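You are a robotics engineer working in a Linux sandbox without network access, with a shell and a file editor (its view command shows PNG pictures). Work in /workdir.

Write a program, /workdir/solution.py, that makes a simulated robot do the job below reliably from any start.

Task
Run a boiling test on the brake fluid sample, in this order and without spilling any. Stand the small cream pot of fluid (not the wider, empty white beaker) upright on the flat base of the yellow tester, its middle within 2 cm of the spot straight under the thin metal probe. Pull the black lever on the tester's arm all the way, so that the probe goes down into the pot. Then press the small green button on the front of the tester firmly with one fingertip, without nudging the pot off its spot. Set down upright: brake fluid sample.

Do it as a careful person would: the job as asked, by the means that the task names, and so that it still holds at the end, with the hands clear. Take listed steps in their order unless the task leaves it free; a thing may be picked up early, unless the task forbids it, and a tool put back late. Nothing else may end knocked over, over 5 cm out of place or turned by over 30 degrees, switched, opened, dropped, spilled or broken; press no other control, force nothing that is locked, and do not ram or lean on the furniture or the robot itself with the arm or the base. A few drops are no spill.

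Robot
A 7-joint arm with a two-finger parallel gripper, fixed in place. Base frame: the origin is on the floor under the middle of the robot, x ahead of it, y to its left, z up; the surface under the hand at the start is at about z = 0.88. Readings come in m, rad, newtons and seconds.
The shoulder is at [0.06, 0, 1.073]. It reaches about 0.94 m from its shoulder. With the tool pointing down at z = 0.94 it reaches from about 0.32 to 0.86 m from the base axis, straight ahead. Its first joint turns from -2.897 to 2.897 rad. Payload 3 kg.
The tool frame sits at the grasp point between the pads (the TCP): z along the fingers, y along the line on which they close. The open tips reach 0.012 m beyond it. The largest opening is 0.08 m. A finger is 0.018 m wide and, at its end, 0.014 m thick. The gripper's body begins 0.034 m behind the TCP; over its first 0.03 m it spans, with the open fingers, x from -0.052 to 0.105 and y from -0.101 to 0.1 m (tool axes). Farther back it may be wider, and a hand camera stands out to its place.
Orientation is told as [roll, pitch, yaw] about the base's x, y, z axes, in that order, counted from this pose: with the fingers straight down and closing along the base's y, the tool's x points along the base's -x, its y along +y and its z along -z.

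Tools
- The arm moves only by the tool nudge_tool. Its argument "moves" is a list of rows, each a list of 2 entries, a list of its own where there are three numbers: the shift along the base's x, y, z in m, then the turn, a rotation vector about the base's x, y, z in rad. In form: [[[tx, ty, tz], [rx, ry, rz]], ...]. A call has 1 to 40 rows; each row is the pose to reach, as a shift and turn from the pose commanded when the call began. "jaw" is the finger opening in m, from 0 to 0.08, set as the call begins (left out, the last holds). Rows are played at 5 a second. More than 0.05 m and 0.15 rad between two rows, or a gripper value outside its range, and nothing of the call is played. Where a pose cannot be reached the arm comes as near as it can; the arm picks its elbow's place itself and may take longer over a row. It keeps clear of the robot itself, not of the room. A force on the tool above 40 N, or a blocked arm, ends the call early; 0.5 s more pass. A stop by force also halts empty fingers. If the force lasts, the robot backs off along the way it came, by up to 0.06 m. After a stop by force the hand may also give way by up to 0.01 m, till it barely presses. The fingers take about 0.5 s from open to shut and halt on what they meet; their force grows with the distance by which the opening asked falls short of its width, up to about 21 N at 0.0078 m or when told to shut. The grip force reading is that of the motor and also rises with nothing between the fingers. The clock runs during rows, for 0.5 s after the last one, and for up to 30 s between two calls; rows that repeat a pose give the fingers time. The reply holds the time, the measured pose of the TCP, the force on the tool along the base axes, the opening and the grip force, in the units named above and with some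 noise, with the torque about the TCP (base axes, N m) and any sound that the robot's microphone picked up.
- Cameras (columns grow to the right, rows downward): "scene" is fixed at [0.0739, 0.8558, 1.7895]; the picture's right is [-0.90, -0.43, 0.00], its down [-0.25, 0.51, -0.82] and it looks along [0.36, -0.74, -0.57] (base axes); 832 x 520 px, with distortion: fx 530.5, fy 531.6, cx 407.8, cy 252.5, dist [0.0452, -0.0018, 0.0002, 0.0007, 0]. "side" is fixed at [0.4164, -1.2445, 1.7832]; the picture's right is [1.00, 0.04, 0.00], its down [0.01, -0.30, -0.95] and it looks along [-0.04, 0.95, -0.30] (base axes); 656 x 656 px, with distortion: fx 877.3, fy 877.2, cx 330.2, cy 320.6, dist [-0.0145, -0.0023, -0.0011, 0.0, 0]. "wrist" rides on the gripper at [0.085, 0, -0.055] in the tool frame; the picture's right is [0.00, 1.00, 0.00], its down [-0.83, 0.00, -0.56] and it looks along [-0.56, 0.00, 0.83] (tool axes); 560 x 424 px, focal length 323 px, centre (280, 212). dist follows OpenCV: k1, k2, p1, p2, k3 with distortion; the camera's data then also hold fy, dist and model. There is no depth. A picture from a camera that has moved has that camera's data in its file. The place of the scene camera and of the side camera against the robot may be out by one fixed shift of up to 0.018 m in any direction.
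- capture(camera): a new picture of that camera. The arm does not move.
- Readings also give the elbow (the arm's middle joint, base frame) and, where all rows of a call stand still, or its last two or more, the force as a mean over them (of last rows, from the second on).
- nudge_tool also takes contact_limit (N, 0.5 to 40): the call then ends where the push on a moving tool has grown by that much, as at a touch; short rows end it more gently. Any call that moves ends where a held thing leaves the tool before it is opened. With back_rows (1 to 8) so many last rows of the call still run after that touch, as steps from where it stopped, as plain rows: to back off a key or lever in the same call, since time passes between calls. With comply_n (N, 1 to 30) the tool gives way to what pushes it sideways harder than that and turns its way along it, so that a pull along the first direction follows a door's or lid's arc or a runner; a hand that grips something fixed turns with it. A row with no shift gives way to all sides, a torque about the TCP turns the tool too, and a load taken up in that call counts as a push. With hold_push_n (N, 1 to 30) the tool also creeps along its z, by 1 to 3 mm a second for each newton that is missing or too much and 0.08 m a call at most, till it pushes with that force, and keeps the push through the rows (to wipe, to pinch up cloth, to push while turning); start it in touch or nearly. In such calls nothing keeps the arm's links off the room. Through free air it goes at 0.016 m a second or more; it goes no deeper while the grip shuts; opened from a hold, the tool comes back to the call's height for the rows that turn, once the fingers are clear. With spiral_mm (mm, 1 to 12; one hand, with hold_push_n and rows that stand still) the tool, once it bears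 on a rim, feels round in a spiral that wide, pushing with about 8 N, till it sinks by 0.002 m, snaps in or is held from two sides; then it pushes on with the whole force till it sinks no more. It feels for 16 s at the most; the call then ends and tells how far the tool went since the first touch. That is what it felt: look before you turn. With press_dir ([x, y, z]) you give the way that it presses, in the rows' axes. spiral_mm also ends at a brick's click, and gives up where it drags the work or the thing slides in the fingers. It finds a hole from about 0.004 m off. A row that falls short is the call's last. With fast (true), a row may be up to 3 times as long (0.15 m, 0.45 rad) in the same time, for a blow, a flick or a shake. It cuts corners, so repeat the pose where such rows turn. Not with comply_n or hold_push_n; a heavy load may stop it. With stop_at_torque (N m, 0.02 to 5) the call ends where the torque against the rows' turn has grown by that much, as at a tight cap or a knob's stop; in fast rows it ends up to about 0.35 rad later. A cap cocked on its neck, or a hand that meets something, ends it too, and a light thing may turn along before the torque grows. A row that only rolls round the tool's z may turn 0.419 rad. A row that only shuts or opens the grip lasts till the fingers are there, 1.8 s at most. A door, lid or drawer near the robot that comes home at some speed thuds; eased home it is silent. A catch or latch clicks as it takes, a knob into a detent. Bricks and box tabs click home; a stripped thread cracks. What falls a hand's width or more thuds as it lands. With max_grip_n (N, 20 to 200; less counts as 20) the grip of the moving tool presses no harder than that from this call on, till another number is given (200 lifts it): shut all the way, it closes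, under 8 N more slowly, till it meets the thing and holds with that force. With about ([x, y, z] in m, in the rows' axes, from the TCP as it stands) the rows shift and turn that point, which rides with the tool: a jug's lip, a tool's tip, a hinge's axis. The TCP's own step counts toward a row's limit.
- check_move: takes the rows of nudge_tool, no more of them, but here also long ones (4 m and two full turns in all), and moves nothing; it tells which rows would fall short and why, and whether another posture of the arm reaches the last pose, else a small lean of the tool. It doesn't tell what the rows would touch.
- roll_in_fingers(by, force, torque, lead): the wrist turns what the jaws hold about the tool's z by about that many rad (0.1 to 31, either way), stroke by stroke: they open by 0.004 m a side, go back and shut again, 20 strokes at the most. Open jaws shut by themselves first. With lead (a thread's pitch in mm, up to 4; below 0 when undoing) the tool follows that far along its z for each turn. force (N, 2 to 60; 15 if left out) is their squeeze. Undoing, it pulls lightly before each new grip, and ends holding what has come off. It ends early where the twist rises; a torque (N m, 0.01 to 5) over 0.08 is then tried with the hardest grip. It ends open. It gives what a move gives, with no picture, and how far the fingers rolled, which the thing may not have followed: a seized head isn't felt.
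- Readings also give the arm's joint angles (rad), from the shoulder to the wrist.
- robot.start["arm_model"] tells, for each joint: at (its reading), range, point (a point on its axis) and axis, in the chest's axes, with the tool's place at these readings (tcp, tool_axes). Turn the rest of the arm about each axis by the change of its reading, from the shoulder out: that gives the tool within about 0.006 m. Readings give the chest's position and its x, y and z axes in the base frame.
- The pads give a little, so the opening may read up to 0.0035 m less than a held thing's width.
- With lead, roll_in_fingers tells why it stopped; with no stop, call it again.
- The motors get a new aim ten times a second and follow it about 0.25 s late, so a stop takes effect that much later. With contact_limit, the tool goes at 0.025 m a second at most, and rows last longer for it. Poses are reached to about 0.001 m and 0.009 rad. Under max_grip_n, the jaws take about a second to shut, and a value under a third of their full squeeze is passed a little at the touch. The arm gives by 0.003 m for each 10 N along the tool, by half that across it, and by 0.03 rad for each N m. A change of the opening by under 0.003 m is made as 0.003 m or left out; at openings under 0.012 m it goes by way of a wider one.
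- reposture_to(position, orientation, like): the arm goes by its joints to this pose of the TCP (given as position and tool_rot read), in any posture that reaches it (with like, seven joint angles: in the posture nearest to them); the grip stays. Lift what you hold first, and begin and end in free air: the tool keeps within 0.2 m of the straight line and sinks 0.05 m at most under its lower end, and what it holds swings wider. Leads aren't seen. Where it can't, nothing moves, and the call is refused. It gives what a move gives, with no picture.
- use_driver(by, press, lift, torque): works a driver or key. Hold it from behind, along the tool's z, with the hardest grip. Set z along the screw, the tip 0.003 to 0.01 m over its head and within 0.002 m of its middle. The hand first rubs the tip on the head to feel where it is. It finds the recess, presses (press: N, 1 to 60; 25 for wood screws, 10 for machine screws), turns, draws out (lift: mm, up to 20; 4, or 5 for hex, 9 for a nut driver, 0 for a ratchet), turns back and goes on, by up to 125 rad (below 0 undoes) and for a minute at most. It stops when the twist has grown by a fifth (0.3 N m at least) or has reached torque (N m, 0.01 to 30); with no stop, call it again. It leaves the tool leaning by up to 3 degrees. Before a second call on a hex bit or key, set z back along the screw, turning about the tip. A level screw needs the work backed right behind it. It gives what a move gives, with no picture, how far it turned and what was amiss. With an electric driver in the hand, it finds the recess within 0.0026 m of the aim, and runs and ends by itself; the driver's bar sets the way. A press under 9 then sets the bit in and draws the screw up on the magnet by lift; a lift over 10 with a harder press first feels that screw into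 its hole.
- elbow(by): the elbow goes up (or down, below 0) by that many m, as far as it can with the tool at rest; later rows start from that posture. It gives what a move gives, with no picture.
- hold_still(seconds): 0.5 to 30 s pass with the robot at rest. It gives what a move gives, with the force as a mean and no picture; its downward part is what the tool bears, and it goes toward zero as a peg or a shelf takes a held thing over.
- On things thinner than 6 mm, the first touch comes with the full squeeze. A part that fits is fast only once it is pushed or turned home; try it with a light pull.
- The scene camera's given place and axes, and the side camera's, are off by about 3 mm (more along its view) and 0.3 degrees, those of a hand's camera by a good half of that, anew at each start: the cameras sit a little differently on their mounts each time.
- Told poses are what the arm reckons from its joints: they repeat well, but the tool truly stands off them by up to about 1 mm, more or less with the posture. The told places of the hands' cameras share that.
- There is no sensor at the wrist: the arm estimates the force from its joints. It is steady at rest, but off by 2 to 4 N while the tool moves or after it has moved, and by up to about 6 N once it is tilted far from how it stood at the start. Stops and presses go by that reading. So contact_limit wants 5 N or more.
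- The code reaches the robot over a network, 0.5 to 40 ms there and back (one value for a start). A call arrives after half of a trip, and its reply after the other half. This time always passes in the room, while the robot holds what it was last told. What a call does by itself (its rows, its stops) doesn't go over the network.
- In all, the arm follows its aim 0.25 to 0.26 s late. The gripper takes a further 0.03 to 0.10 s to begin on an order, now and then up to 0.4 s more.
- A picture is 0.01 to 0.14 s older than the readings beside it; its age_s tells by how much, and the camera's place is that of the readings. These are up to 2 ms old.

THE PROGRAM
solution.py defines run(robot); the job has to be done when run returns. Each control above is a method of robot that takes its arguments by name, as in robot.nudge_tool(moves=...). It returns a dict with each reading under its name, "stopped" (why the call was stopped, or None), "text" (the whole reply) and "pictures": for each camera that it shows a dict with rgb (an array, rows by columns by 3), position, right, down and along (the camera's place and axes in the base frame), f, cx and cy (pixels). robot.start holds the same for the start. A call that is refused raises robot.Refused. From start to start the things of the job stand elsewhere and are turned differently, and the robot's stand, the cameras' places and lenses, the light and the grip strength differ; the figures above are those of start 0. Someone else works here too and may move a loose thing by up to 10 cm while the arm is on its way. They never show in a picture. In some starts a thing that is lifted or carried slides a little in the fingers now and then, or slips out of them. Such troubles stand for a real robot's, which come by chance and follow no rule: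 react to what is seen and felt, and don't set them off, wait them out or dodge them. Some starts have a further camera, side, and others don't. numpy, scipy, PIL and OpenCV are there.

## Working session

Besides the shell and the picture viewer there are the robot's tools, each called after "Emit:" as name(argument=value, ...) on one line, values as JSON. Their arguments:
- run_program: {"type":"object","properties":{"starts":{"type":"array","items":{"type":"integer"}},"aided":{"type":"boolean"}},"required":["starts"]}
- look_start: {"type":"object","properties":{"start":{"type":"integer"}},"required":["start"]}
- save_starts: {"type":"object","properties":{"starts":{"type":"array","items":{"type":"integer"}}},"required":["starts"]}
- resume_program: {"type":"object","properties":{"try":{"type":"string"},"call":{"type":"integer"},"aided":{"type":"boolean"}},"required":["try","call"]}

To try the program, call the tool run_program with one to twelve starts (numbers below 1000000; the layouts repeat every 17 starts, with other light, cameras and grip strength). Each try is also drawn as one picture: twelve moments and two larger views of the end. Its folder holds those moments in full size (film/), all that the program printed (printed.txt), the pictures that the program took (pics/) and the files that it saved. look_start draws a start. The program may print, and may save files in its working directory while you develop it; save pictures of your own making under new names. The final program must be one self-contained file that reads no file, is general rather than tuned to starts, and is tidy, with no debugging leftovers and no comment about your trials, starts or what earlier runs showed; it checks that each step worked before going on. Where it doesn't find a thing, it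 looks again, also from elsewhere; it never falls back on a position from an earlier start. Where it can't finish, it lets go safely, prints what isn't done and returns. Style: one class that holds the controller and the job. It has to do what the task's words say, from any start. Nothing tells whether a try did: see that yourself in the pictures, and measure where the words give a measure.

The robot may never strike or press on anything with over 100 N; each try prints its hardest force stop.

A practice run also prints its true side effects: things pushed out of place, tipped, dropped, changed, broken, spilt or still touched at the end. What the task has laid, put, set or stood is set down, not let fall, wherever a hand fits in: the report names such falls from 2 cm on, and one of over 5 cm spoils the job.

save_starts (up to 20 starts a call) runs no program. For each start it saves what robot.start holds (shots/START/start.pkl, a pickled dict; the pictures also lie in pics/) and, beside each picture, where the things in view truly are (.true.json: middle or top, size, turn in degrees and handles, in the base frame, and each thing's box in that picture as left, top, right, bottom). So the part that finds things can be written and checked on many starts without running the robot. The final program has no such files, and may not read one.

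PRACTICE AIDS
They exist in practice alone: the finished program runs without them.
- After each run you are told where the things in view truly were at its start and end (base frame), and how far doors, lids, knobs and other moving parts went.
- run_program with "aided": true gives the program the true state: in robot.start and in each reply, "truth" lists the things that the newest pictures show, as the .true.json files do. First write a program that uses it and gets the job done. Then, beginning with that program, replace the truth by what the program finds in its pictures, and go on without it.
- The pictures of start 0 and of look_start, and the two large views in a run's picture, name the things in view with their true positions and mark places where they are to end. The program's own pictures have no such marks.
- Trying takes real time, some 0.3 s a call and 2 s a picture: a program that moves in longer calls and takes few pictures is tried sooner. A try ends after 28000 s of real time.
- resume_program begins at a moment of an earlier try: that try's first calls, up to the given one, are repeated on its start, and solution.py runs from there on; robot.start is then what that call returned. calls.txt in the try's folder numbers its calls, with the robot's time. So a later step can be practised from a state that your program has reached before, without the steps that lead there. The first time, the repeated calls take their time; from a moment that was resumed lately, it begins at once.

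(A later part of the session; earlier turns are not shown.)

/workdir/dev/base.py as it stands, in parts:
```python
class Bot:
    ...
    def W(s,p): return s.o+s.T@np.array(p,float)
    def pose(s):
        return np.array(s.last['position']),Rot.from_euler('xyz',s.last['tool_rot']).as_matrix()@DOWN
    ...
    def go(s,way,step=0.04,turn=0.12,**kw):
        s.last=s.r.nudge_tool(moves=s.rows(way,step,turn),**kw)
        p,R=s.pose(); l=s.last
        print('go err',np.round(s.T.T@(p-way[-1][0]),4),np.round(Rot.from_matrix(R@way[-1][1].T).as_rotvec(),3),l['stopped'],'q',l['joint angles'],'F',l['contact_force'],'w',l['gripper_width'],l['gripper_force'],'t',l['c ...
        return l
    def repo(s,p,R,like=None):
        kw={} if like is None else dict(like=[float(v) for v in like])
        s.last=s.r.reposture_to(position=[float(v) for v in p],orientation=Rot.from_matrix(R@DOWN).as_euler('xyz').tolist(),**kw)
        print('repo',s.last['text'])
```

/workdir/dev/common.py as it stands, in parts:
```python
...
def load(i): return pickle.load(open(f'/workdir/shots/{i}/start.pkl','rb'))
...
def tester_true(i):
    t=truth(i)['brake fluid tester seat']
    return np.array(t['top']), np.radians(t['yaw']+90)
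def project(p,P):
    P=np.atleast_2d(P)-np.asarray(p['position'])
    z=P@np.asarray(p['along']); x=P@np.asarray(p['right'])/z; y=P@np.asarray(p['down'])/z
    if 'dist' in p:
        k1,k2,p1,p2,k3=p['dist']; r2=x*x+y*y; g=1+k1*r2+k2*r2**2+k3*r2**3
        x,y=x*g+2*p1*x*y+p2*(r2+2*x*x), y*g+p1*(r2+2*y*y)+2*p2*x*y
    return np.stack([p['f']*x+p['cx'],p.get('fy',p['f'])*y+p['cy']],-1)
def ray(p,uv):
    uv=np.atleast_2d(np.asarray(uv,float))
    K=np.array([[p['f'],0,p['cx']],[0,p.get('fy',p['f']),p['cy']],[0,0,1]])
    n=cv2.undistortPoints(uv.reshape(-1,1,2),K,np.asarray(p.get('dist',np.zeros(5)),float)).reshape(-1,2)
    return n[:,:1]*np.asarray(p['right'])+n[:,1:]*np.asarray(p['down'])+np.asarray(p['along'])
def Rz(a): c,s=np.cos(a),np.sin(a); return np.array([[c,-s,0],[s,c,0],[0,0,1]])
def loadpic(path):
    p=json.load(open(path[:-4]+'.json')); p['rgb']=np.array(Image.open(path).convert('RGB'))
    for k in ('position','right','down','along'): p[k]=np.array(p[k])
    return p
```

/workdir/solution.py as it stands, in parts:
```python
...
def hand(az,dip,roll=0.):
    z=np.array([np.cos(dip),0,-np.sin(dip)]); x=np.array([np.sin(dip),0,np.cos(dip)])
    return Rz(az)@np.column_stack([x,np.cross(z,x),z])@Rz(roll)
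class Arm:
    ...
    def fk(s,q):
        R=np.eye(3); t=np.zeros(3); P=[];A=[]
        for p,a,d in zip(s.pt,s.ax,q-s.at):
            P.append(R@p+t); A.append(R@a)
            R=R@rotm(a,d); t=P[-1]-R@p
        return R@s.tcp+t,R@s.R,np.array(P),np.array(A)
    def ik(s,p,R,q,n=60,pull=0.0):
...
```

```bash
cd /workdir && ls runs/* runs/002_start8/*; cut -c1-700 runs/002_start8/printed.txt | head -5; cat runs/002_start8/calls.txt | cut -c1-200
```

```text
runs/002_start8/calls.txt
runs/002_start8/film.png
runs/002_start8/printed.txt
runs/002_start8/solution.py

runs/002_start8:
calls.txt
film
film.png
pics
printed.txt
solution.py

runs/002_start8/film:
00_0s.png
01_0s.png
02_5s.png
03_5s.png
04_5s.png
05_5s.png
06_11s.png
07_11s.png
08_11s.png
09_11s.png
10_16s.png
11_16s.png

runs/002_start8/pics:
000_scene.json
000_scene.png
000_side.json
000_side.png
000_wrist.json
000_wrist.png
005_wrist.json
005_wrist.png
006_side.json
006_side.png
<class 'list'>
{'stopped': None, 'text': 'would fall short: row 1 (row 1: joint 2, 7 at its end (1 is at the shoulder); short by 0.069 m and 0.524 rad; another posture of the arm reaches the last pose)', 'would fall short': 'row 1 (row 1: joint 2, 7 at its end (1 is at the shoulder); short by 0.069 m and 0.524 rad; another posture of the arm reaches the last pose)', 'truth': [{'name': 'brake fluid sample pot', 'centre': [0.477, 0.552, 0.908], 'size': [0.052, 0.052, 0.055], 'yaw': 152.0, 'tilt': 0, 'foot_top_z': [0.88, 0.935]}, {'name': 'brake fluid tester seat', 'top': [0.73, 0.35, 0.97], 'size': [0.1, 0.1], 'yaw': -90.0}, {'name': 'brake fluid tester probe lever', 'centre': [0.741, 0.298, 1.288], 'handles
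{'stopped': None, 'text': 'would fall short: row 2 (row 2: the arm is stretched; short by 0.714 m and 0.0 rad; no clear posture reaches the last pose from here)', 'would fall short': 'row 2 (row 2: the arm is stretched; short by 0.714 m and 0.0 rad; no clear posture reaches the last pose from here)', 'truth': [{'name': 'brake fluid sample pot', 'centre': [0.477, 0.552, 0.908], 'size': [0.052, 0.052, 0.055], 'yaw': 152.0, 'tilt': 0, 'foot_top_z': [0.88, 0.935]}, {'name': 'brake fluid tester seat', 'top': [0.73, 0.35, 0.97], 'size': [0.1, 0.1], 'yaw': -90.0}, {'name': 'brake fluid tester probe lever', 'centre': [0.741, 0.298, 1.288], 'handles': [[0.724, 0.298, 1.321]], 'moves': 'turns', 'axis'
{'stopped': None, 'text': 'every row is in reach', 'every row is in reach': '', 'truth': [{'name': 'brake fluid sample pot', 'centre': [0.477, 0.552, 0.908], 'size': [0.052, 0.052, 0.055], 'yaw': 152.0, 'tilt': 0, 'foot_top_z': [0.88, 0.935]}, {'name': 'brake fluid tester seat', 'top': [0.73, 0.35, 0.97], 'size': [0.1, 0.1], 'yaw': -90.0}, {'name': 'brake fluid tester probe lever', 'centre': [0.741, 0.298, 1.288], 'handles': [[0.724, 0.298, 1.321]], 'moves': 'turns', 'axis': [0.0, -1.0, 0.0], 'pivot': [0.77, 0.298, 1.23], 'now': 0.0, 'shut_open': [0.0, 75.0]}, {'name': 'brake fluid tester start button', 'centre': [0.6, 0.265, 0.935], 'handles': [[0.594, 0.265, 0.935]], 'moves': 'slides', 'ax
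repo clock: 3.7
1 0.1 s check_move
2 0.1 s check_move
3 0.1 s check_move
4 3.7 s reposture_to
5 3.7 s capture
6 3.7 s capture
7 5.2 s nudge_tool
8 6.6 s nudge_tool
9 8.6 s nudge_tool
10 10.9 s nudge_tool
11 11.7 s nudge_tool
12 12.4 s nudge_tool
13 13.5 s nudge_tool
14 15.6 s nudge_tool
```

View /workdir/runs/002_start8/film.png

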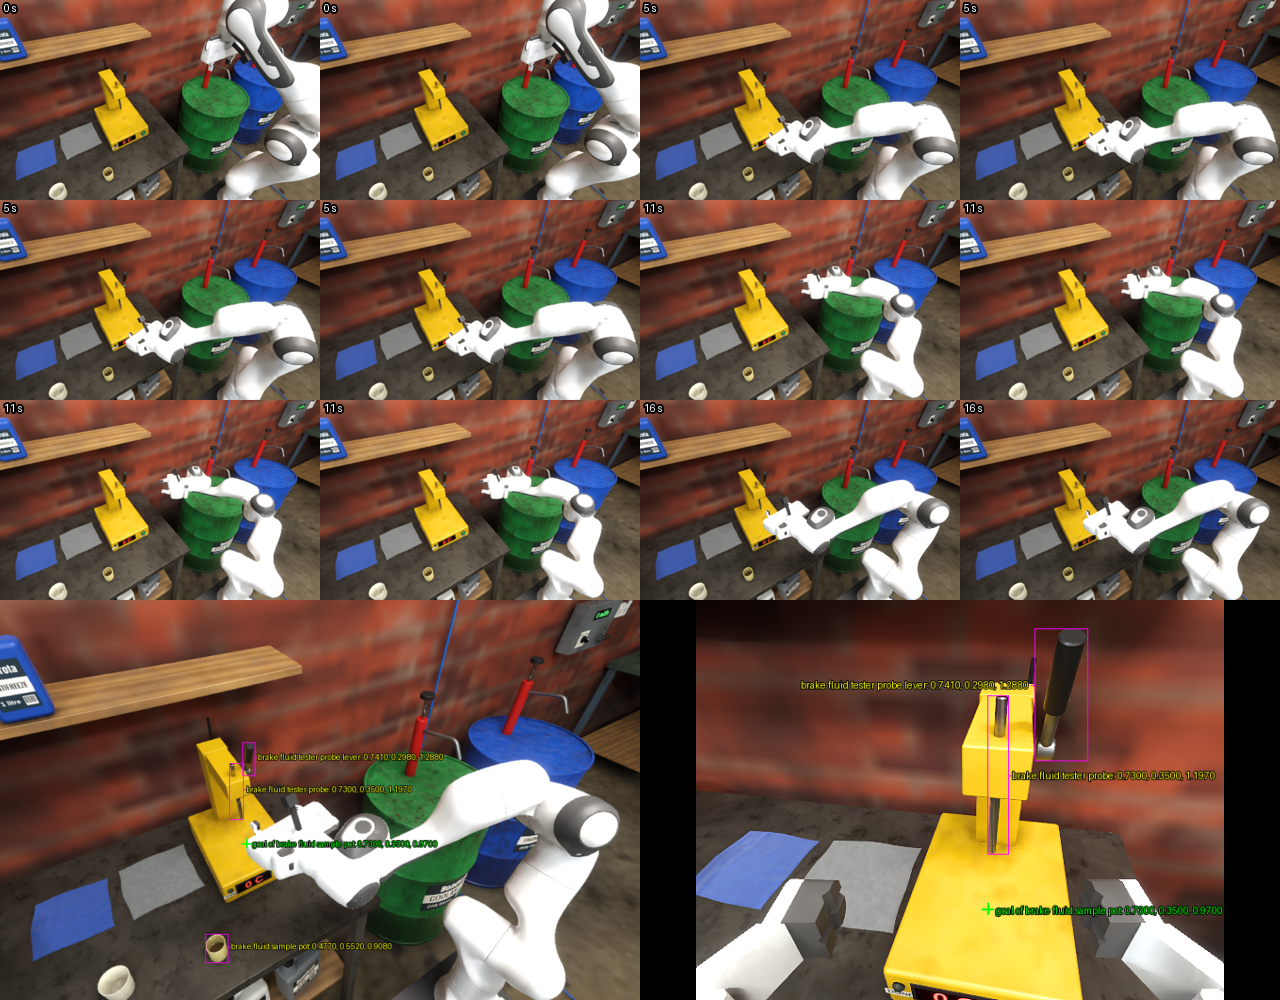

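```bash
cd /workdir && cat > dev/e1.py <<'EOF'
def run(robot):
    b=Bot(robot); d=np.radians
    H=lambda az,dip: hand(b.yaw+d(az),d(dip))
    cap=lambda: robot.capture(camera='wrist')
    b.repo(b.W([-0.25,0,1.3]),H(20,30)); cap()
    for p,a in (([-0.22,0.1,1.25],(0,50)),([-0.22,0.2,1.2],(-20,30)),([-0.2,0,1.15],(10,18)),([-0.22,0,1.02],(10,25)),([-0.15,-0.1,1.1],(35,10)),([-0.1,-0.15,1.25],(55,10)),([-0.03,-0.17,1.28],(65,15)),([-0.03,-0.2,1.1],(65,20)),([-0.15,-0.15,1.3],(40,-10))):
        b.go([(b.W(p),H(*a))]); cap()
EOF
cat dev/kin.py dev/base.py dev/e1.py > solution.py
```

```text
(no output)
```

Emit:
run_program(starts=[14], aided=true)

```text
start 14: the program ran to its end; ended at 23 s after 20 calls; force stops 0; side effects: none; picture: runs/003_start14/film.png
truly, at the start (base frame, m): brake fluid sample pot middle [0.379, 0.616, 0.908], turned -175.0 degrees; brake fluid tester seat top [0.53, 0.55, 0.97], turned -90.0 degrees; brake fluid tester probe lever middle [0.541, 0.498, 1.288], turned to 0.0 degrees (shut 0.0, open 75.0); brake fluid tester start button middle [0.4, 0.465, 0.935], slid to -0.0 (shut 0.0, open 0.004)
truly, at the end (base frame, m): brake fluid sample pot middle [0.379, 0.616, 0.908], turned -175.0 degrees; brake fluid tester seat top [0.53, 0.55, 0.97], turned -90.0 degrees; brake fluid tester probe lever middle [0.541, 0.498, 1.288], turned to 0.0 degrees (shut 0.0, open 75.0); brake fluid tester start button middle [0.4, 0.465, 0.935], slid to -0.0 (shut 0.0, open 0.004); brake fluid tester probe middle [0.53, 0.55, 1.197], slid to 0.0 (shut 0.0, open 0.122)
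truly, parts that move: brake fluid tester probe lever turns from 0 (shut) to 75 (open) degrees: 0 at the start, 0 to 0 on the way, 0 at the end; brake fluid tester start button slides from 0 (shut) to 4 (open) mm: -0 at the start, -0 to -0 on the way, -0 at the end; brake fluid tester probe slides from 0 (shut) to 122 (open) mm: 0 at the start, 0 to 0 on the way, 0 at the end
repo clock: 5.3
position: [0.28, 0.55, 1.2996]
tool_rot: [0.007, 1.045, -2.784]
contact_force: [-0.3, -1.0, -0.3]
torque: [0.02, -0.22, 0.11]
gripper_width: 0.0799
gripper_force: 0.1
joint angles: [1.049, -0.206, 0.293, 1.988, -1.018, 0.948, -1.682]
elbow: [0.0462, 0.0228, 1.3981]
chest position: [0.0001, -0.0, 1.0729]
chest axes: [[1.0, 0.0, 0.0], [0.0, 1.0, 0.0], [0.0, 0.0, 1.0]]
go err [ 0.0001 -0.0001  0.0002] [ 0.005  0.    -0.006] None q [1.115, 0.365, 0.351, 1.271, -0.82, 1.461, -1.627] F [-0.7, -1.1, -0.5] w 0.0799 0.1 t 7.0 []
go err [-0.0003 -0.0383  0.0185] [0.023 0.126 0.131] None q [1.447, 0.997, 0.127, 0.361, -1.056, 1.819, -1.672] F [-2.5, -1.5, 0.5] w 0.0799 0.0 t 9.2 []
go err [-0.0015  0.0011  0.0003] [-0.002  0.001 -0.003] None q [0.845, 0.009, 0.504, 2.126, -1.497, 1.079, -1.093] F [-0.7, -0.7, 0.6] w 0.0799 0.0 t 12.3 []
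go err [ 0.0007 -0.0012  0.    ] [ 0.002 -0.     0.003] None q [0.859, 0.19, 0.515, 2.19, -1.567, 1.07, -0.887] F [-1.7, -1.1, -0.3] w 0.0799 0.1 t 14.4 []
go err [ 0.0002 -0.0004  0.0004] [-0.001 -0.005  0.001] None q [0.688, -0.222, 0.323, 2.485, -2.45, 0.607, -0.457] F [-0.8, 0.9, -1.3] w 0.0799 0.1 t 16.1 []
go err [-0.0005  0.0015 -0.0003] [-0.008  0.     0.003] None q [1.676, -0.522, -0.831, 2.206, -2.857, 0.084, -0.667] F [0.2, -0.9, -2.4] w 0.0799 0.0 t 18.0 []
go err [-0.0006 -0.0001 -0.0007] [0.004 0.001 0.003] None q [2.11, -0.606, -1.297, 1.843, -2.878, -0.286, -0.88] F [1.5, -0.5, -2.7] w 0.0799 0.0 t 18.9 []
go err [ 0.0003 -0.0007  0.0012] [ 0.003 -0.001 -0.004] None q [2.136, -0.958, -1.56, 2.217, -2.527, -0.005, -1.672] F [0.3, 0.0, -3.1] w 0.0799 0.0 t 20.7 []
go err [0.0003 0.0003 0.0004] [ 0.001  0.004 -0.001] None q [2.122, -1.122, -0.935, 2.567, -2.641, 1.0, -1.363] F [-0.5, 0.0, -2.1] w 0.0799 0.1 t 22.6 []
```

```bash
cd /workdir && cat > dev/mont.py <<'EOF'
import sys,glob
from PIL import Image, ImageDraw
def mont(files,out,cols=3,scale=1.0):
    ims=[Image.open(f).convert('RGB') for f in files]
    w=int(max(i.width for i in ims)*scale); h=int(max(i.height for i in ims)*scale)
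    M=Image.new('RGB',(w*cols,h*((len(ims)+cols-1)//cols)))
    for k,(i,f) in enumerate(zip(ims,files)):
        i=i.resize((int(i.width*scale),int(i.height*scale))); ImageDraw.Draw(i).text((3,3),f[-32:],fill=(0,255,255))
        M.paste(i,((k%cols)*w,(k//cols)*h))
    M.save(out)
if __name__=='__main__':
    mont(sys.argv[4:],sys.argv[1],int(sys.argv[2]),float(sys.argv[3]))
EOF
python3 dev/mont.py /tmp/m.png 3 1 $(ls runs/003_start14/pics/*wrist.png | tail -n +2 | sed 3d)
```

```text
(no output)
```

View /tmp/m.png

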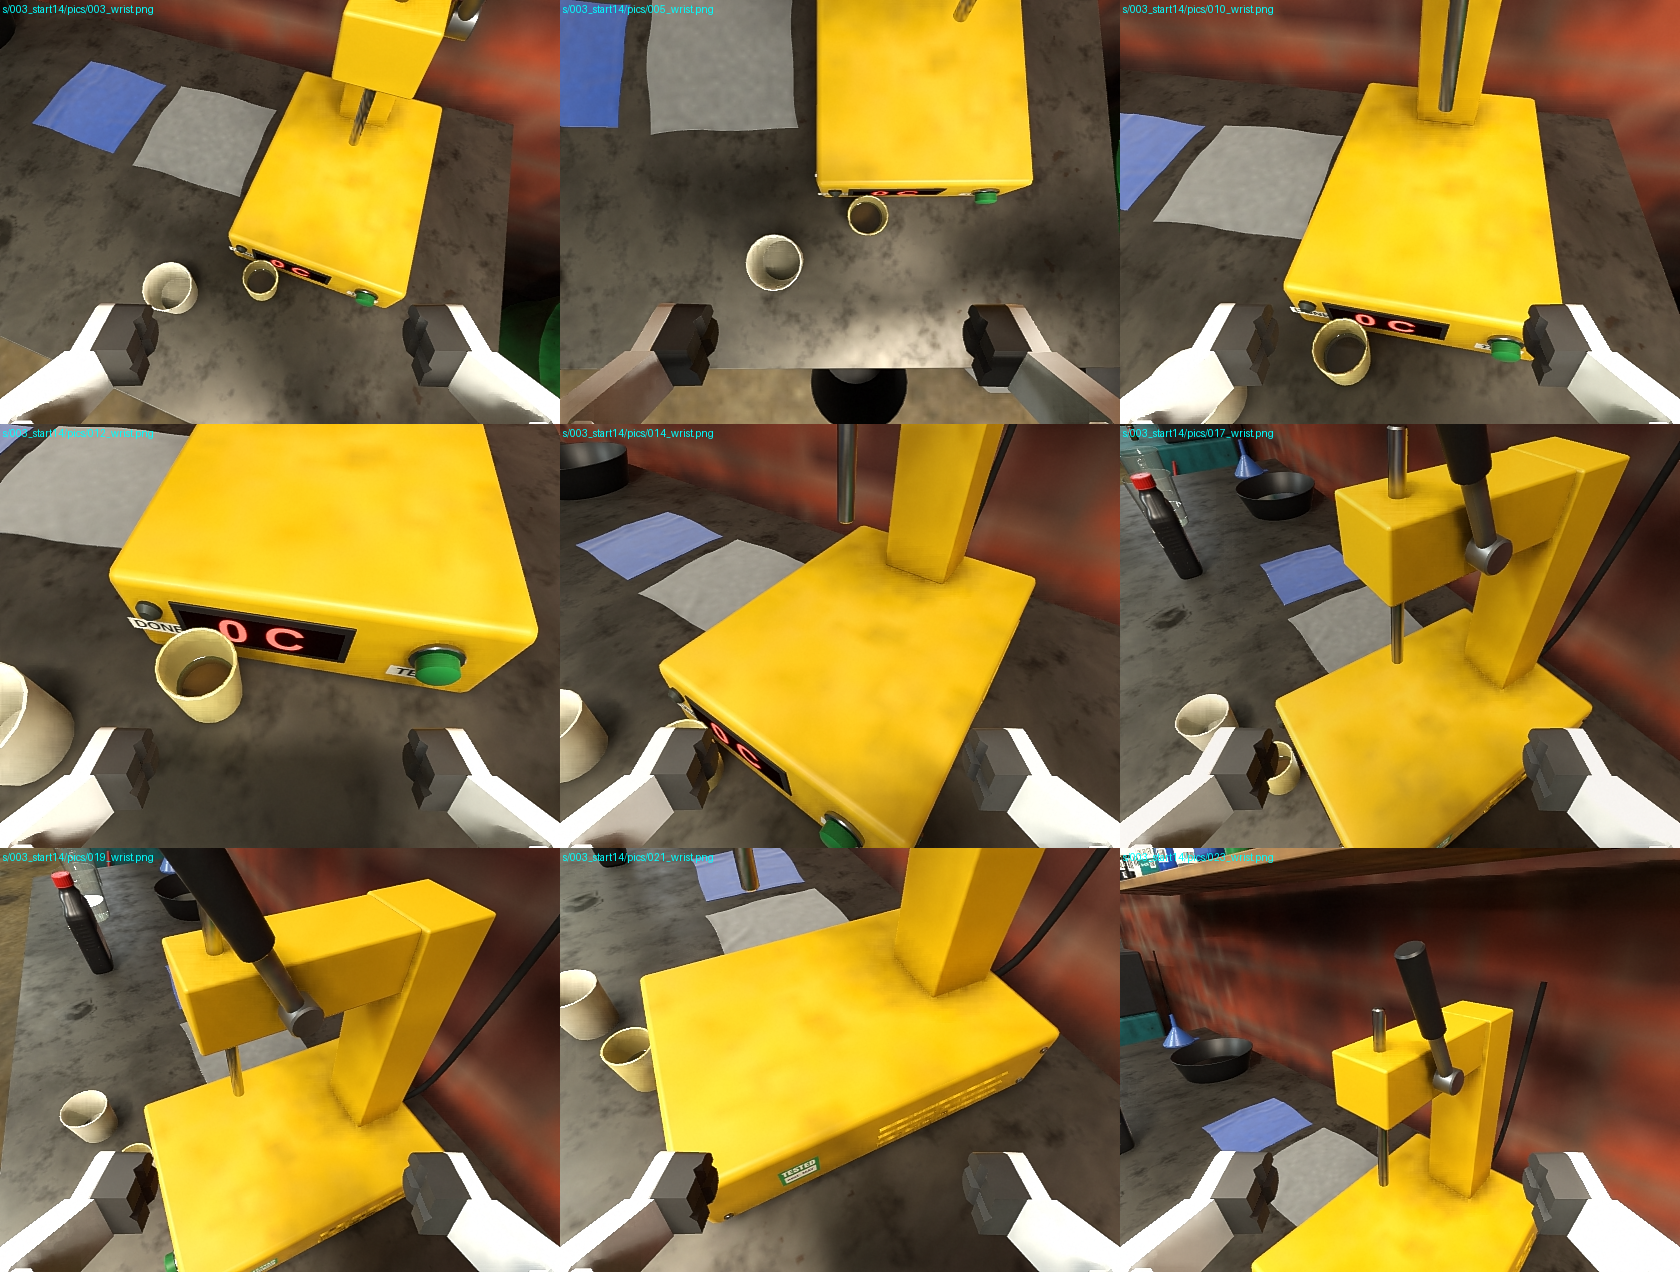

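```bash
cd /workdir && cat > dev/tri.py <<'EOF'
import sys; sys.path.insert(0,'dev')
from common import *
names=['003','005','010','012','014','017','019','021','023']
P=[loadpic(f'runs/003_start14/pics/{n}_wrist.png') for n in names]
o=np.array([0.53,0.55,0])
def tri(name,*pts):
    A=np.zeros((3,3));b=np.zeros(3)
    for x,y in pts:
        k=int(y//424)*3+int(x//560); p=P[k]; d=ray(p,[x%560,y%424])[0]; d/=np.linalg.norm(d)
        M=np.eye(3)-np.outer(d,d); A+=M;b+=M@p['position']
    X=np.linalg.solve(A,b)
    err=[np.linalg.norm(project(P[int(y//424)*3+int(x//560)],X)[0]-[x%560,y%424]) for x,y in pts]
    print(name,np.round(X-o,4),np.round(err,1))
tri('probe tip',(355,142),(1446,109),(846,521),(1397,661),(238,1093),(750,887),(1384,1184))
tri('base back left',(304,72),(1370,84),(863,526),(1466,608))
tri('base back right',(442,106),(1534,99),(1035,578),(1592,705),(1059,1031))
tri('base front left',(229,236),(817,180),(1284,285),(109,573),(660,664),(1276,702),(145,1107),(640,978))
tri('base front right',(405,296),(1032,182),(538,632))
tri('arm top front left',(1336,489),(163,939),(1333,1051))
tri('arm top front right',(1388,529),(183,990),(1380,1071))
tri('arm bottom front right',(1395,606),(203,1056),(1383,1130),(415,98))
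tri('col bottom front right',(943,583),(1503,688),(361,1127),(934,996),(1469,1198))
tri('col top back right',(1629,457),(495,913),(1513,1008))
tri('col top front right',(1583,474),(428,932),(1490,1021))
tri('hub',(1494,558),(308,1023),(1453,1084))
tri('button',(365,300),(986,200),(1506,353),(437,672),(836,836))
tri('pot rim',(260,277),(868,215),(1341,346),(196,661),(626,1045))
tri('beaker rim',(167,285),(773,262),(1201,711),(84,1108))
tri('handle low',(1470,476),(252,950),(1434,1035))
p=P[8]
for n,px,v in (('handle top',(1410-1120,948-848),-0.052),('probe top',(1379-1120,1010-848),0),('hl',(1394-1120,952-848),-0.052),('hr',(1425-1120,946-848),-0.052)):
    d=ray(p,px)[0]; t=(0.55+v-p['position'][1])/d[1]; print(n,p['position']+t*d-o,t)
def onz(k,px,z):
    p=P[k]; d=ray(p,px)[0]; return p['position']+d*(z-p['position'][2])/d[2]-o
print('bench front',onz(1,(300,368),0.88),'bench back right',onz(0,(513,125),0.88))
print('beaker',onz(1,(746-560,262),0.95),onz(1,(802-560,262),0.95),'pot',onz(3,(155,661-424),0.935),onz(3,(238,661-424),0.935))
# shelf from fixed cameras
def tri2(name,*obs):
    A=np.zeros((3,3));b=np.zeros(3)
    for i,c,px in obs:
        p=load(i)['pictures'][c]; o,y=tester_true(i); o[2]=0
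        d=Rz(-y)@ray(p,px)[0]; d/=np.linalg.norm(d); M=np.eye(3)-np.outer(d,d); A+=M;b+=M@Rz(-y)@(p['position']-o)
    print(name,np.linalg.solve(A,b))
tri2('shelf front top corner',(0,'scene',(295,91)),(0,'side',(554,264)))
EOF
python3 dev/tri.py
```

```text
probe tip [-0.0018 -0.002   1.0957] [1.2 1.1 0.5 0.5 0.9 1.8 1.2]
base back left [0.241  0.1275 0.9613] [1.4 0.6 0.8 0.9]
base back right [ 0.2331 -0.1285  0.9687] [0.6 0.9 0.5 0.7 0.8]
base front left [-0.1169  0.1261  0.9667] [2.3 3.7 0.1 1.9 0.9 1.2 0.5 1.3]
base front right [-0.1178 -0.1277  0.9689] [1.3 0.5 3.2]
arm top front left [-0.0284  0.033   1.2591] [2.  0.4 1.1]
arm top front right [-0.0291 -0.0295  1.2569] [4.7 1.7 2.2]
arm bottom front right [-0.0303 -0.0361  1.2033] [5.4 1.1 5.7 2. ]
col bottom front right [ 0.1531 -0.0395  0.9702] [0.5 1.2 1.3 0.9 2. ]
col top back right [ 0.2152 -0.0412  1.2598] [1.3 0.6 0.5]
col top front right [ 0.1501 -0.0399  1.2577] [1.9 1.2 0.6]
hub [ 0.0433 -0.056   1.2244] [2.1 0.7 1. ]
button [-0.1339 -0.0848  0.9389] [0.9 1.1 0.8 2.2 4.8]
pot rim [-0.1529  0.0652  0.9364] [0.6 0.1 1.  1.1 0.9]
beaker rim [-0.2102  0.1846  0.944 ] [1.1 0.6 2.1 1.5]
handle low [ 0.0073 -0.0551  1.2859] [2.6 3.7 2.1]
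handle top [-0.02207247 -0.052       1.3539683 ] 0.2181330694507511
probe top [2.61797703e-04 0.00000000e+00 1.29705174e+00] 0.28759398893414
hl [-0.03866086 -0.052       1.352749  ] 0.20703785308758557
hr [-0.00476455 -0.052       1.35405434] 0.23019902933546732
bench front [-0.36089612  0.07530693  0.88      ] bench back right [ 0.33263788 -0.30050252  0.88      ]
beaker [-0.21021602  0.21615323  0.95      ] [-0.21080875  0.14779139  0.95      ] pot [-0.15620965  0.09212545  0.935     ] [-0.14693528  0.0396641   0.935     ]
shelf front top corner [ 0.11746402 -0.300415    1.46512183]
```

```bash
cd /workdir && cat > dev/t1.py <<'EOF'
import sys; sys.path.insert(0,'dev')
from common import *
from kin import *
np.set_printoptions(precision=3,suppress=True,linewidth=150)
for i,Q in ((8,[[0.833, -0.559, -0.037, 2.381, -0.944, 0.499, -2.044],[0.546, -0.305, 0.201, 2.438, -1.871, 0.534, -0.967],[0.555, 0.024, 0.271, 2.41, -1.965, 0.869, -0.689],[1.026, -0.546, -0.501, 2.546, -2.848, 0.538, -0.508]]),
 (14,[[1.049, -0.206, 0.293, 1.988, -1.018, 0.948, -1.682],[1.115, 0.365, 0.351, 1.271, -0.82, 1.461, -1.627]]),
 (14,[[0.845, 0.009, 0.504, 2.126, -1.497, 1.079, -1.093],[0.859, 0.19, 0.515, 2.19, -1.567, 1.07, -0.887],[0.688, -0.222, 0.323, 2.485, -2.45, 0.607, -0.457],[1.676, -0.522, -0.831, 2.206, -2.857, 0.084, -0.667]])):
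    a=Arm(load(i)); Q=np.array(Q)
    for q0,q1 in zip(Q,Q[1:]):
        p0,R0,_,_=a.fk(q0); p1,R1,P,A=a.fk(q1); q=q0
        rv=Rot.from_matrix(R1@R0.T).as_rotvec()
        for t in np.linspace(0,1,12)[1:]:
            q=a.ik(p0+(p1-p0)*t,Rot.from_rotvec(rv*t).as_matrix()@R0,q,n=300)
            if q is None: break
        print(i,q1,None if q is None else q-q1,'tcp',p1,'j6',P[5],A[5], None if q is None else a.fk(q)[2][3]-P[3])
EOF
python3 dev/t1.py
```

```text
8 [ 0.546 -0.305  0.201  2.438 -1.871  0.534 -0.967] [-0.021 -0.001  0.019 -0.001  0.001 -0.006  0.002] tcp [0.48  0.35  1.151] j6 [0.314 0.246 1.262] [-0.149 -0.6   -0.786] [-0.001  0.001 -0.   ]
8 [ 0.555  0.024  0.271  2.41  -1.965  0.869 -0.689] [ 0.007 -0.    -0.007 -0.     0.    -0.     0.   ] tcp [0.51  0.35  1.021] j6 [0.333 0.295 1.149] [-0.196 -0.773 -0.603] [-0.  0.  0.]
8 [ 1.026 -0.546 -0.501  2.546 -2.848  0.538 -0.508] [-0.058  0.016  0.056 -0.003 -0.014 -0.009  0.045] tcp [0.51 0.25 1.2 ] j6 [0.341 0.124 1.278] [ 0.367 -0.793 -0.487] [-0.006  0.009  0.003]
14 [ 1.115  0.365  0.351  1.271 -0.82   1.461 -1.627] [ 0.008 -0.001 -0.01   0.     0.004 -0.002 -0.001] tcp [0.31  0.649 1.25 ] j6 [0.173 0.562 1.405] [-0.765  0.064 -0.641] [-0.001  0.     0.   ]
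14 [ 0.859  0.19   0.515  2.19  -1.567  1.07  -0.887] [ 0.005 -0.001 -0.005  0.     0.001 -0.001  0.   ] tcp [0.312 0.548 1.02 ] j6 [0.162 0.452 1.157] [-0.212 -0.678 -0.704] [-0. -0.  0.]
14 [ 0.688 -0.222  0.323  2.485 -2.45   0.607 -0.457] [ 0.004  0.    -0.004  0.     0.     0.001 -0.001] tcp [0.38 0.45 1.1 ] j6 [0.246 0.31  1.213] [ 0.455 -0.779 -0.431] [ 0. -0.  0.]
14 [ 1.676 -0.522 -0.831  2.206 -2.857  0.084 -0.667] [-0.003  0.002  0.003 -0.001 -0.005 -0.001  0.008] tcp [0.43  0.401 1.25 ] j6 [0.365 0.213 1.355] [ 0.584 -0.541 -0.605] [-0.001  0.     0.   ]
```

```bash
cd /workdir && cat > dev/e1.py <<'EOF'
def run(robot):
    b=Bot(robot); d=np.radians
    H=lambda az,dip,roll=0: hand(b.yaw+d(az),d(dip),d(roll))
    def cap(c='wrist'):
        r=robot.capture(camera=c)
        print('  truth',[(t['name'][-6:],t.get('now',t.get('centre')),t.get('tilt')) for t in r['truth'] if 'seat' not in t['name']])
    pot=np.array(b.tr['brake fluid sample pot']['centre']); pot[2]=0.88
    b.repo(b.W([-0.28,0,1.3]),H(10,40)); cap()
    R=H(0,20); fw=b.T[:,0]; up=np.array([0,0,1.])
    g=pot+0.042*up-0.003*R[:,2]
    b.go([(g-0.05*fw+0.07*up,R)]); cap()
    b.go([(g-0.01*fw+0.01*up,R),(g,R)],step=0.005,contact_limit=6); cap(); cap('side')
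    b.go([(g,R)]*3,jaw=0.0); cap(); print(b.last['text'])
    b.go([(g+0.12*up,R)],step=0.012); cap()
    s=b.W([0,0,0.97])+0.042*up-0.003*R[:,2]
    b.go([(s-0.05*fw+0.025*up,R)],step=0.012); cap()
    b.go([(s+0.008*up,R)],step=0.005); cap(); cap('side')
    b.go([(s-0.004*up,R)],step=0.001,contact_limit=5); print(b.last['text']); cap()
    p,_=b.pose()
    b.go([(p,R)]*3,jaw=0.08); cap()
    b.go([(s-0.07*fw+0.02*up,R)],step=0.01); cap()
    b.go([(b.W([-0.2,-0.052,1.2]),R)])
    def lever(a,r=0.118):
        a=d(a); return b.W([0.04-r*np.sin(a+d(26.6)),-0.052,1.23+r*np.cos(a+d(26.6))]),H(0,90-26.6-np.degrees(a),-90)
    b.go([(b.W([-0.18,-0.052,1.38]),H(0,40,-90))]); cap()
    b.go([lever(0,0.18)]); cap()
    b.go([lever(0)],step=0.005,contact_limit=6); cap(); cap('side')
EOF
cat dev/kin.py dev/base.py dev/e1.py > solution.py
cat > dev/t1.py <<'EOF'
import sys; sys.path.insert(0,'dev')
from common import *
from kin import *
np.set_printoptions(precision=2,suppress=True,linewidth=150)
a=Arm(load(0)); o=np.array([.58,.35,0]); d=np.radians
def track(q,way):
    for p1,R1 in way:
        p0,R0,_,_=a.fk(q); rv=Rot.from_matrix(R1@R0.T).as_rotvec()
        for t in np.linspace(0,1,12)[1:]:
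            q=a.ik(p0+(p1-p0)*t,Rot.from_rotvec(rv*t).as_matrix()@R0,q,n=300)
            if q is None: print('fail');return
        print(q)
for roll in (90,-90):
    q=a.ik(o+[-0.2,-0.052,1.2],hand(0,d(20)),[0.546, -0.305, 0.201, 2.438, -1.871, 0.534, -0.967])
    def lever(a,r=0.118):
        a=d(a); return o+[0.04-r*np.sin(a+d(26.6)),-0.052,1.23+r*np.cos(a+d(26.6))],hand(0,d(90-26.6)-a,d(roll))
    print(roll,q); track(q,[(o+[-0.18,-0.052,1.38],hand(0,d(40),d(roll))),lever(0,.18),lever(0),lever(25),lever(50),lever(75),lever(75,.18)])
EOF
python3 dev/t1.py
```

```text
90 [ 0.63 -0.72  0.29  2.67 -1.29  0.71 -1.36]
[ 0.56 -0.63  0.25  2.14 -0.53  1.03 -0.61]
[ 0.55 -0.13  0.09  1.52 -0.26  1.37 -0.93]
[ 0.54 -0.11  0.06  1.65 -0.27  1.22 -0.92]
[ 0.47 -0.38  0.16  2.15 -0.7   0.71 -0.54]
[ 0.18 -0.49  0.42  2.38 -1.54  0.48  0.31]
[ 0.12 -0.4   0.64  2.52 -2.17  0.96  1.01]
[ 0.21 -0.56  0.68  2.65 -2.03  0.96  0.99]
-90 [ 0.63 -0.72  0.29  2.67 -1.29  0.71 -1.36]
[ 1.06 -0.6  -0.07  2.11 -0.81  1.19 -3.57]
[ 2.48 -0.76 -1.03  1.44 -1.17  1.83 -3.65]
[ 2.44 -0.84 -1.08  1.57 -1.22  1.74 -3.61]
[ 2.16 -0.91 -0.91  2.08 -1.57  1.51 -3.35]
[ 2.   -0.9  -0.9   2.43 -2.03  1.42 -3.02]
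[ 1.95 -0.7  -1.03  2.61 -2.51  1.55 -2.61]
[ 1.95 -0.75 -0.91  2.75 -2.42  1.69 -2.61]
```

```bash
cd /workdir && sed -i 's/,-90)/,90)/g' dev/e1.py && cat dev/kin.py dev/base.py dev/e1.py > solution.py
```

```text
(no output)
```

Emit:
run_program(starts=[0], aided=true)

```text
start 0: the program ran to its end; ended at 38 s after 30 calls; force stops 0; side effects: none; picture: runs/004_start0/film.png
truly, at the start (base frame, m): brake fluid sample pot middle [0.37, 0.343, 0.908], turned 70.0 degrees; brake fluid tester seat top [0.58, 0.35, 0.97], turned -90.0 degrees; brake fluid tester probe lever middle [0.591, 0.298, 1.288], turned to 0.0 degrees (shut 0.0, open 75.0); brake fluid tester start button middle [0.45, 0.265, 0.935], slid to -0.0 (shut 0.0, open 0.004)
truly, at the end (base frame, m): brake fluid sample pot middle [0.58, 0.35, 0.998], turned 70.0 degrees; brake fluid tester seat top [0.58, 0.35, 0.97], turned -90.0 degrees; brake fluid tester probe lever middle [0.591, 0.298, 1.288], turned to 0.0 degrees (shut 0.0, open 75.0); brake fluid tester start button middle [0.45, 0.265, 0.935], slid to -0.0 (shut 0.0, open 0.004); brake fluid tester probe middle [0.58, 0.35, 1.197], slid to 0.0 (shut 0.0, open 0.122)
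truly, parts that move: brake fluid tester probe lever turns from 0 (shut) to 75 (open) degrees: 0 at the start, 0 to 0 on the way, 0 at the end; brake fluid tester start button slides from 0 (shut) to 4 (open) mm: -0 at the start, -0 to -0 on the way, -0 at the end; brake fluid tester probe slides from 0 (shut) to 122 (open) mm: 0 at the start, 0 to 0 on the way, 0 at the end
, -0.3, 4.4] w 0.0479 20.8 t 23.4 []
clock: 23.4
position: [0.5772, 0.3506, 1.0128]
tool_rot: [-0.01, 1.222, 3.14]
contact_force: [1.9, -0.3, 4.4]
torque: [-0.01, 0.43, 0.12]
gripper_width: 0.0479
gripper_force: 20.8
joint angles: [0.613, 0.159, 0.091, 2.238, -2.035, 0.744, -0.709]
elbow: [0.163, 0.0808, 1.3721]
joints allow a turn about the tool's z of: [2.793, -2.793]
chest position: [0.0, -0.0002, 1.0731]
chest axes: [[1.0, 0.0, 0.0], [0.0, 1.0, 0.0], [0.0, 0.0, 1.0]]
stopped in row 11: the force on the tool changed by as much as was asked; the commanded pose now lies on the row's line, as far along as the tool got
  truth [('le pot', [0.58, 0.35, 0.998], 0), (' lever', 0.0, None), ('button', -0.0, None), (' probe', 0.0, None), ('nt mat', [0.672, 0.632, 0.881], None)]
go err [ 0.0002 -0.0005 -0.0001] [ 0.003 -0.    -0.003] None q [0.614, 0.159, 0.091, 2.236, -2.023, 0.75, -0.712] F [2.1, 0.6, 3.8] w 0.0799 0.3 t 24.5 []
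  truth [('le pot', [0.58, 0.35, 0.998], 0), (' lever', 0.0, None), ('button', -0.0, None), (' probe', 0.0, None), ('nt mat', [0.672, 0.632, 0.881], None)]
go err [-0.0005  0.0007  0.0002] [-0.008  0.004 -0.002] None q [0.667, -0.014, 0.148, 2.407, -1.901, 0.808, -0.763] F [1.4, -0.3, 2.2] w 0.0799 0.1 t 26.6 []
  truth [('le pot', [0.58, 0.35, 0.998], 0), (' lever', 0.0, None), ('button', -0.0, None), (' probe', 0.0, None), ('nt mat', [0.672, 0.632, 0.881], None)]
go err [ 0.0003 -0.0008 -0.0004] [ 0.003 -0.     0.004] None q [0.794, -0.693, 0.159, 2.67, -1.361, 0.806, -1.325] F [0.5, -0.7, -0.3] w 0.0799 0.1 t 28.3 []
go err [-0.0001  0.0006 -0.0001] [ 0.002  0.004 -0.002] None q [0.714, -0.611, 0.155, 2.129, -0.62, 1.075, -0.552] F [1.4, -1.2, 0.7] w 0.0799 0.1 t 31.6 []
  truth [('le pot', [0.58, 0.35, 0.998], 0), (' lever', 0.0, None), ('button', -0.0, None), (' probe', 0.0, None)]
go err [-0.0002 -0.0007  0.0018] [-0.002 -0.004  0.005] None q [0.696, -0.127, -0.045, 1.52, -0.286, 1.375, -0.922] F [-0.6, -0.7, -1.0] w 0.0799 0.0 t 33.7 []
  truth [('le pot', [0.58, 0.35, 0.998], 0), (' lever', 0.0, None), ('button', -0.0, None), (' probe', 0.0, None)]
go err [ 0.0001 -0.0001 -0.0014] [-0.005  0.005 -0.005] None q [0.674, -0.106, -0.061, 1.649, -0.286, 1.23, -0.909] F [1.2, -1.6, 0.6] w 0.0799 0.2 t 37.6 []
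  truth [('le pot', [0.58, 0.35, 0.998], 0), (' lever', 0.0, None), ('button', -0.0, None), (' probe', 0.0, None)]
  truth [('le pot', [0.58, 0.35, 0.998], 0), (' lever', 0.0, None), ('button', -0.0, None), (' probe', 0.0, None)]
```

```bash
cd /workdir && python3 dev/mont.py /tmp/m.png 4 0.75 $(ls runs/004_start0/pics/*wrist.png | tail -n +3); 
cat > dev/e2.py <<'EOF'
def run(robot):
    b=Bot(robot); d=np.radians
    H=lambda az,dip,roll=0: hand(b.yaw+d(az),d(dip),d(roll))
    def tr(r): print('  truth',[(t['name'][-6:],t.get('now',t.get('centre'))) for t in r['truth'] if 'seat' not in t['name'] and 'brake' in t['name']],r['text'].split('chest axes')[-1].split('\n')[1:])
    def cap(c='wrist'): robot.capture(camera=c)
    def lever(a,r=0.118):
        a=d(a); return b.W([0.04-r*np.sin(a+d(26.6)),-0.052,1.23+r*np.cos(a+d(26.6))]),H(0,90-26.6-np.degrees(a),90)
    tr(b.go([lever(0)]*3,jaw=0))
    for a0,a1 in ((0,20),(20,50),(50,70),(70,74),(74,76),(76,78)):
        tr(b.go([lever(a) for a in np.arange(a0+2,a1+.1,2)]))
    cap()
    tr(b.go([b.pose()]*3,jaw=0.06))
    tr(b.go([lever(75,0.2)],step=0.01)); cap()
    b.go([(b.W([-0.2,-0.052,1.15]),H(0,20))]); cap()
    tr(robot.hold_still(seconds=3))
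    R=H(0,20); tip=np.array([0,-0.021,0.012])
    btn=lambda u: (b.W([u,-0.085,0.935-0.006])-R@tip,R)
    b.go([btn(-0.18)],jaw=0.03); cap()
    b.go([btn(-0.146)])
    for k in range(7):
        tr(b.go([btn(-0.140+k*0.002)],step=0.001))
    cap()
    tr(b.go([btn(-0.18)]))
    b.go([(b.W([-0.23,0,1.02]),H(10,15))],jaw=0.08); cap()
    for k in range(3):
        tr(robot.hold_still(seconds=5)); cap()
EOF
sed -i "s/,'q',l\['joint angles'\]//" dev/base.py; cat dev/kin.py dev/base.py dev/e2.py > solution.py
```

```text
(no output)
```

View /tmp/m.png

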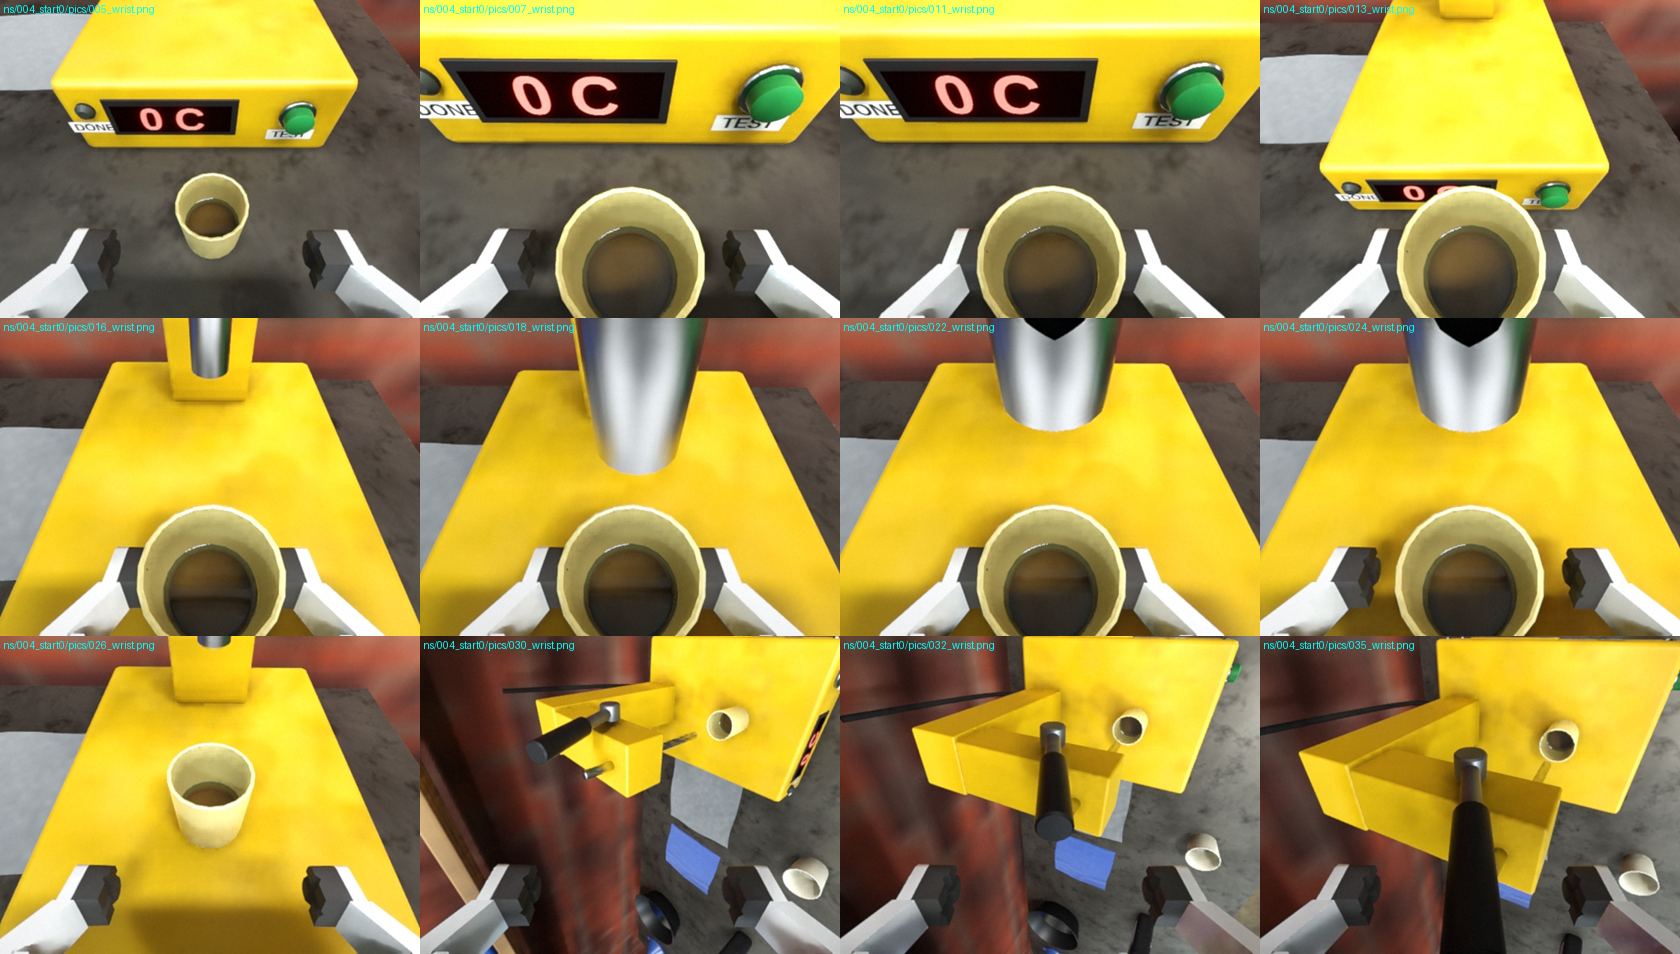

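Emit:
resume_program(try="004_start0", call=30, aided=true)

```text
start 0: the program ran to its end; ended at 93 s after 34 calls; force stops 0; side effects: none; picture: runs/005_start0/film.png
truly, at the start (base frame, m): brake fluid sample pot middle [0.37, 0.343, 0.908], turned 70.0 degrees; brake fluid tester seat top [0.58, 0.35, 0.97], turned -90.0 degrees; brake fluid tester probe lever middle [0.591, 0.298, 1.288], turned to 0.0 degrees (shut 0.0, open 75.0); brake fluid tester start button middle [0.45, 0.265, 0.935], slid to -0.0 (shut 0.0, open 0.004)
truly, at the end (base frame, m): brake fluid sample pot middle [0.58, 0.35, 0.997], turned 70.0 degrees; brake fluid tester seat top [0.58, 0.35, 0.97], turned -90.0 degrees; brake fluid tester probe lever middle [0.557, 0.298, 1.217], turned to 74.5 degrees (shut 0.0, open 75.0); brake fluid tester start button middle [0.45, 0.265, 0.935], slid to -0.0 (shut 0.0, open 0.004); brake fluid tester probe middle [0.58, 0.35, 1.076], slid to 0.1212 (shut 0.0, open 0.122); sample beaker middle [0.37, 0.65, 0.91], turned 0.0 degrees
truly, parts that move: brake fluid tester probe lever turns from 0 (shut) to 75 (open) degrees: 0 at the start, 0 to 74.6 on the way, 74.5 at the end; brake fluid tester start button slides from 0 (shut) to 4 (open) mm: -0 at the start, -0 to 4 on the way, -0 at the end; brake fluid tester probe slides from 0 (shut) to 122 (open) mm: 0 at the start, 0 to 121.3 on the way, 121.2 at the end
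ton', -0.0), (' probe', 0.1212)] []
go err [ 0.0004 -0.0003  0.0006] [-0.005 -0.005 -0.001] None F [1.1, 0.6, 2.1] w 0.0597 0.1 t 57.4 []
  truth [('le pot', [0.58, 0.35, 0.997]), (' lever', 74.5), ('button', -0.0), (' probe', 0.1212)] []
go err [-0.0005  0.0003 -0.    ] [ 0.008 -0.001  0.001] None F [0.2, -0.9, 1.5] w 0.0297 0.1 t 62.6 []
go err [ 0.0015 -0.0006 -0.0003] [-0.006  0.008 -0.   ] None F [-1.5, 1.3, 3.6] w 0.0297 0.1 t 63.3 []
go err [-0.0004  0.0004 -0.    ] [-0.002 -0.002 -0.001] None F [-1.1, 0.7, 3.1] w 0.0297 0.1 t 64.8 []
  truth [('le pot', [0.58, 0.35, 0.997]), (' lever', 74.5), ('button', -0.0), (' probe', 0.1212)] []
go err [-0.0006  0.0001 -0.0001] [-0.002 -0.002 -0.001] None F [-2.3, 0.5, 3.4] w 0.0297 0.1 t 65.9 []
  truth [('le pot', [0.58, 0.35, 0.997]), (' lever', 74.5), ('button', 0.001), (' probe', 0.1212)] []
go err [-0.0002  0.0001 -0.0001] [0.005 0.002 0.001] None F [-2.6, 1.4, 1.7] w 0.03 0.7 t 67.0 []
  truth [('le pot', [0.58, 0.35, 0.997]), (' lever', 74.5), ('button', 0.0031), (' probe', 0.1212)] ['heard: click']
go err [-0.0014  0.     -0.    ] [-0.003 -0.003  0.005] None F [-5.7, -0.5, 1.5] w 0.0297 0.1 t 68.1 []
  truth [('le pot', [0.58, 0.35, 0.997]), (' lever', 74.5), ('button', 0.004), (' probe', 0.1212)] []
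go err [-0.0033  0.0003 -0.    ] [0.003 0.002 0.001] None F [-11.4, -1.2, 1.6] w 0.0297 0.1 t 69.4 []
  truth [('le pot', [0.58, 0.35, 0.997]), (' lever', 74.5), ('button', 0.004), (' probe', 0.1212)] []
go err [-0.005   0.0002 -0.    ] [-0.003 -0.001  0.007] None F [-22.0, -1.7, 4.3] w 0.0294 0.2 t 71.1 []
  truth [('le pot', [0.58, 0.35, 0.997]), (' lever', 74.5), ('button', 0.004), (' probe', 0.1212)] []
go err [-0.0068  0.0004 -0.0001] [0.002 0.003 0.015] None F [-37.4, -3.7, 7.1] w 0.029 0.1 t 73.2 []
  truth [('le pot', [0.58, 0.35, 0.997]), (' lever', 74.5), ('button', 0.004), (' probe', 0.1212)] []
go err [ 0.0169 -0.0011  0.0007] [ 0.002 -0.001 -0.027] None F [-0.3, -0.5, 2.9] w 0.0297 0.2 t 74.2 []
  truth [('le pot', [0.58, 0.35, 0.997]), (' lever', 74.5), ('button', -0.0), (' probe', 0.1212)] []
go err [-0.0001  0.     -0.0003] [-0.002  0.001 -0.009] None F [-1.6, 2.0, 1.1] w 0.0795 0.0 t 76.2 []
  truth [('le pot', [0.58, 0.35, 0.997]), (' lever', 74.5), ('button', -0.0), (' probe', 0.1212)] []
  truth [('le pot', [0.58, 0.35, 0.997]), (' lever', 74.5), ('button', -0.0), (' probe', 0.1212)] []
  truth [('le pot', [0.58, 0.35, 0.997]), (' lever', 74.5), ('button', -0.0), (' probe', 0.1212)] []
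```

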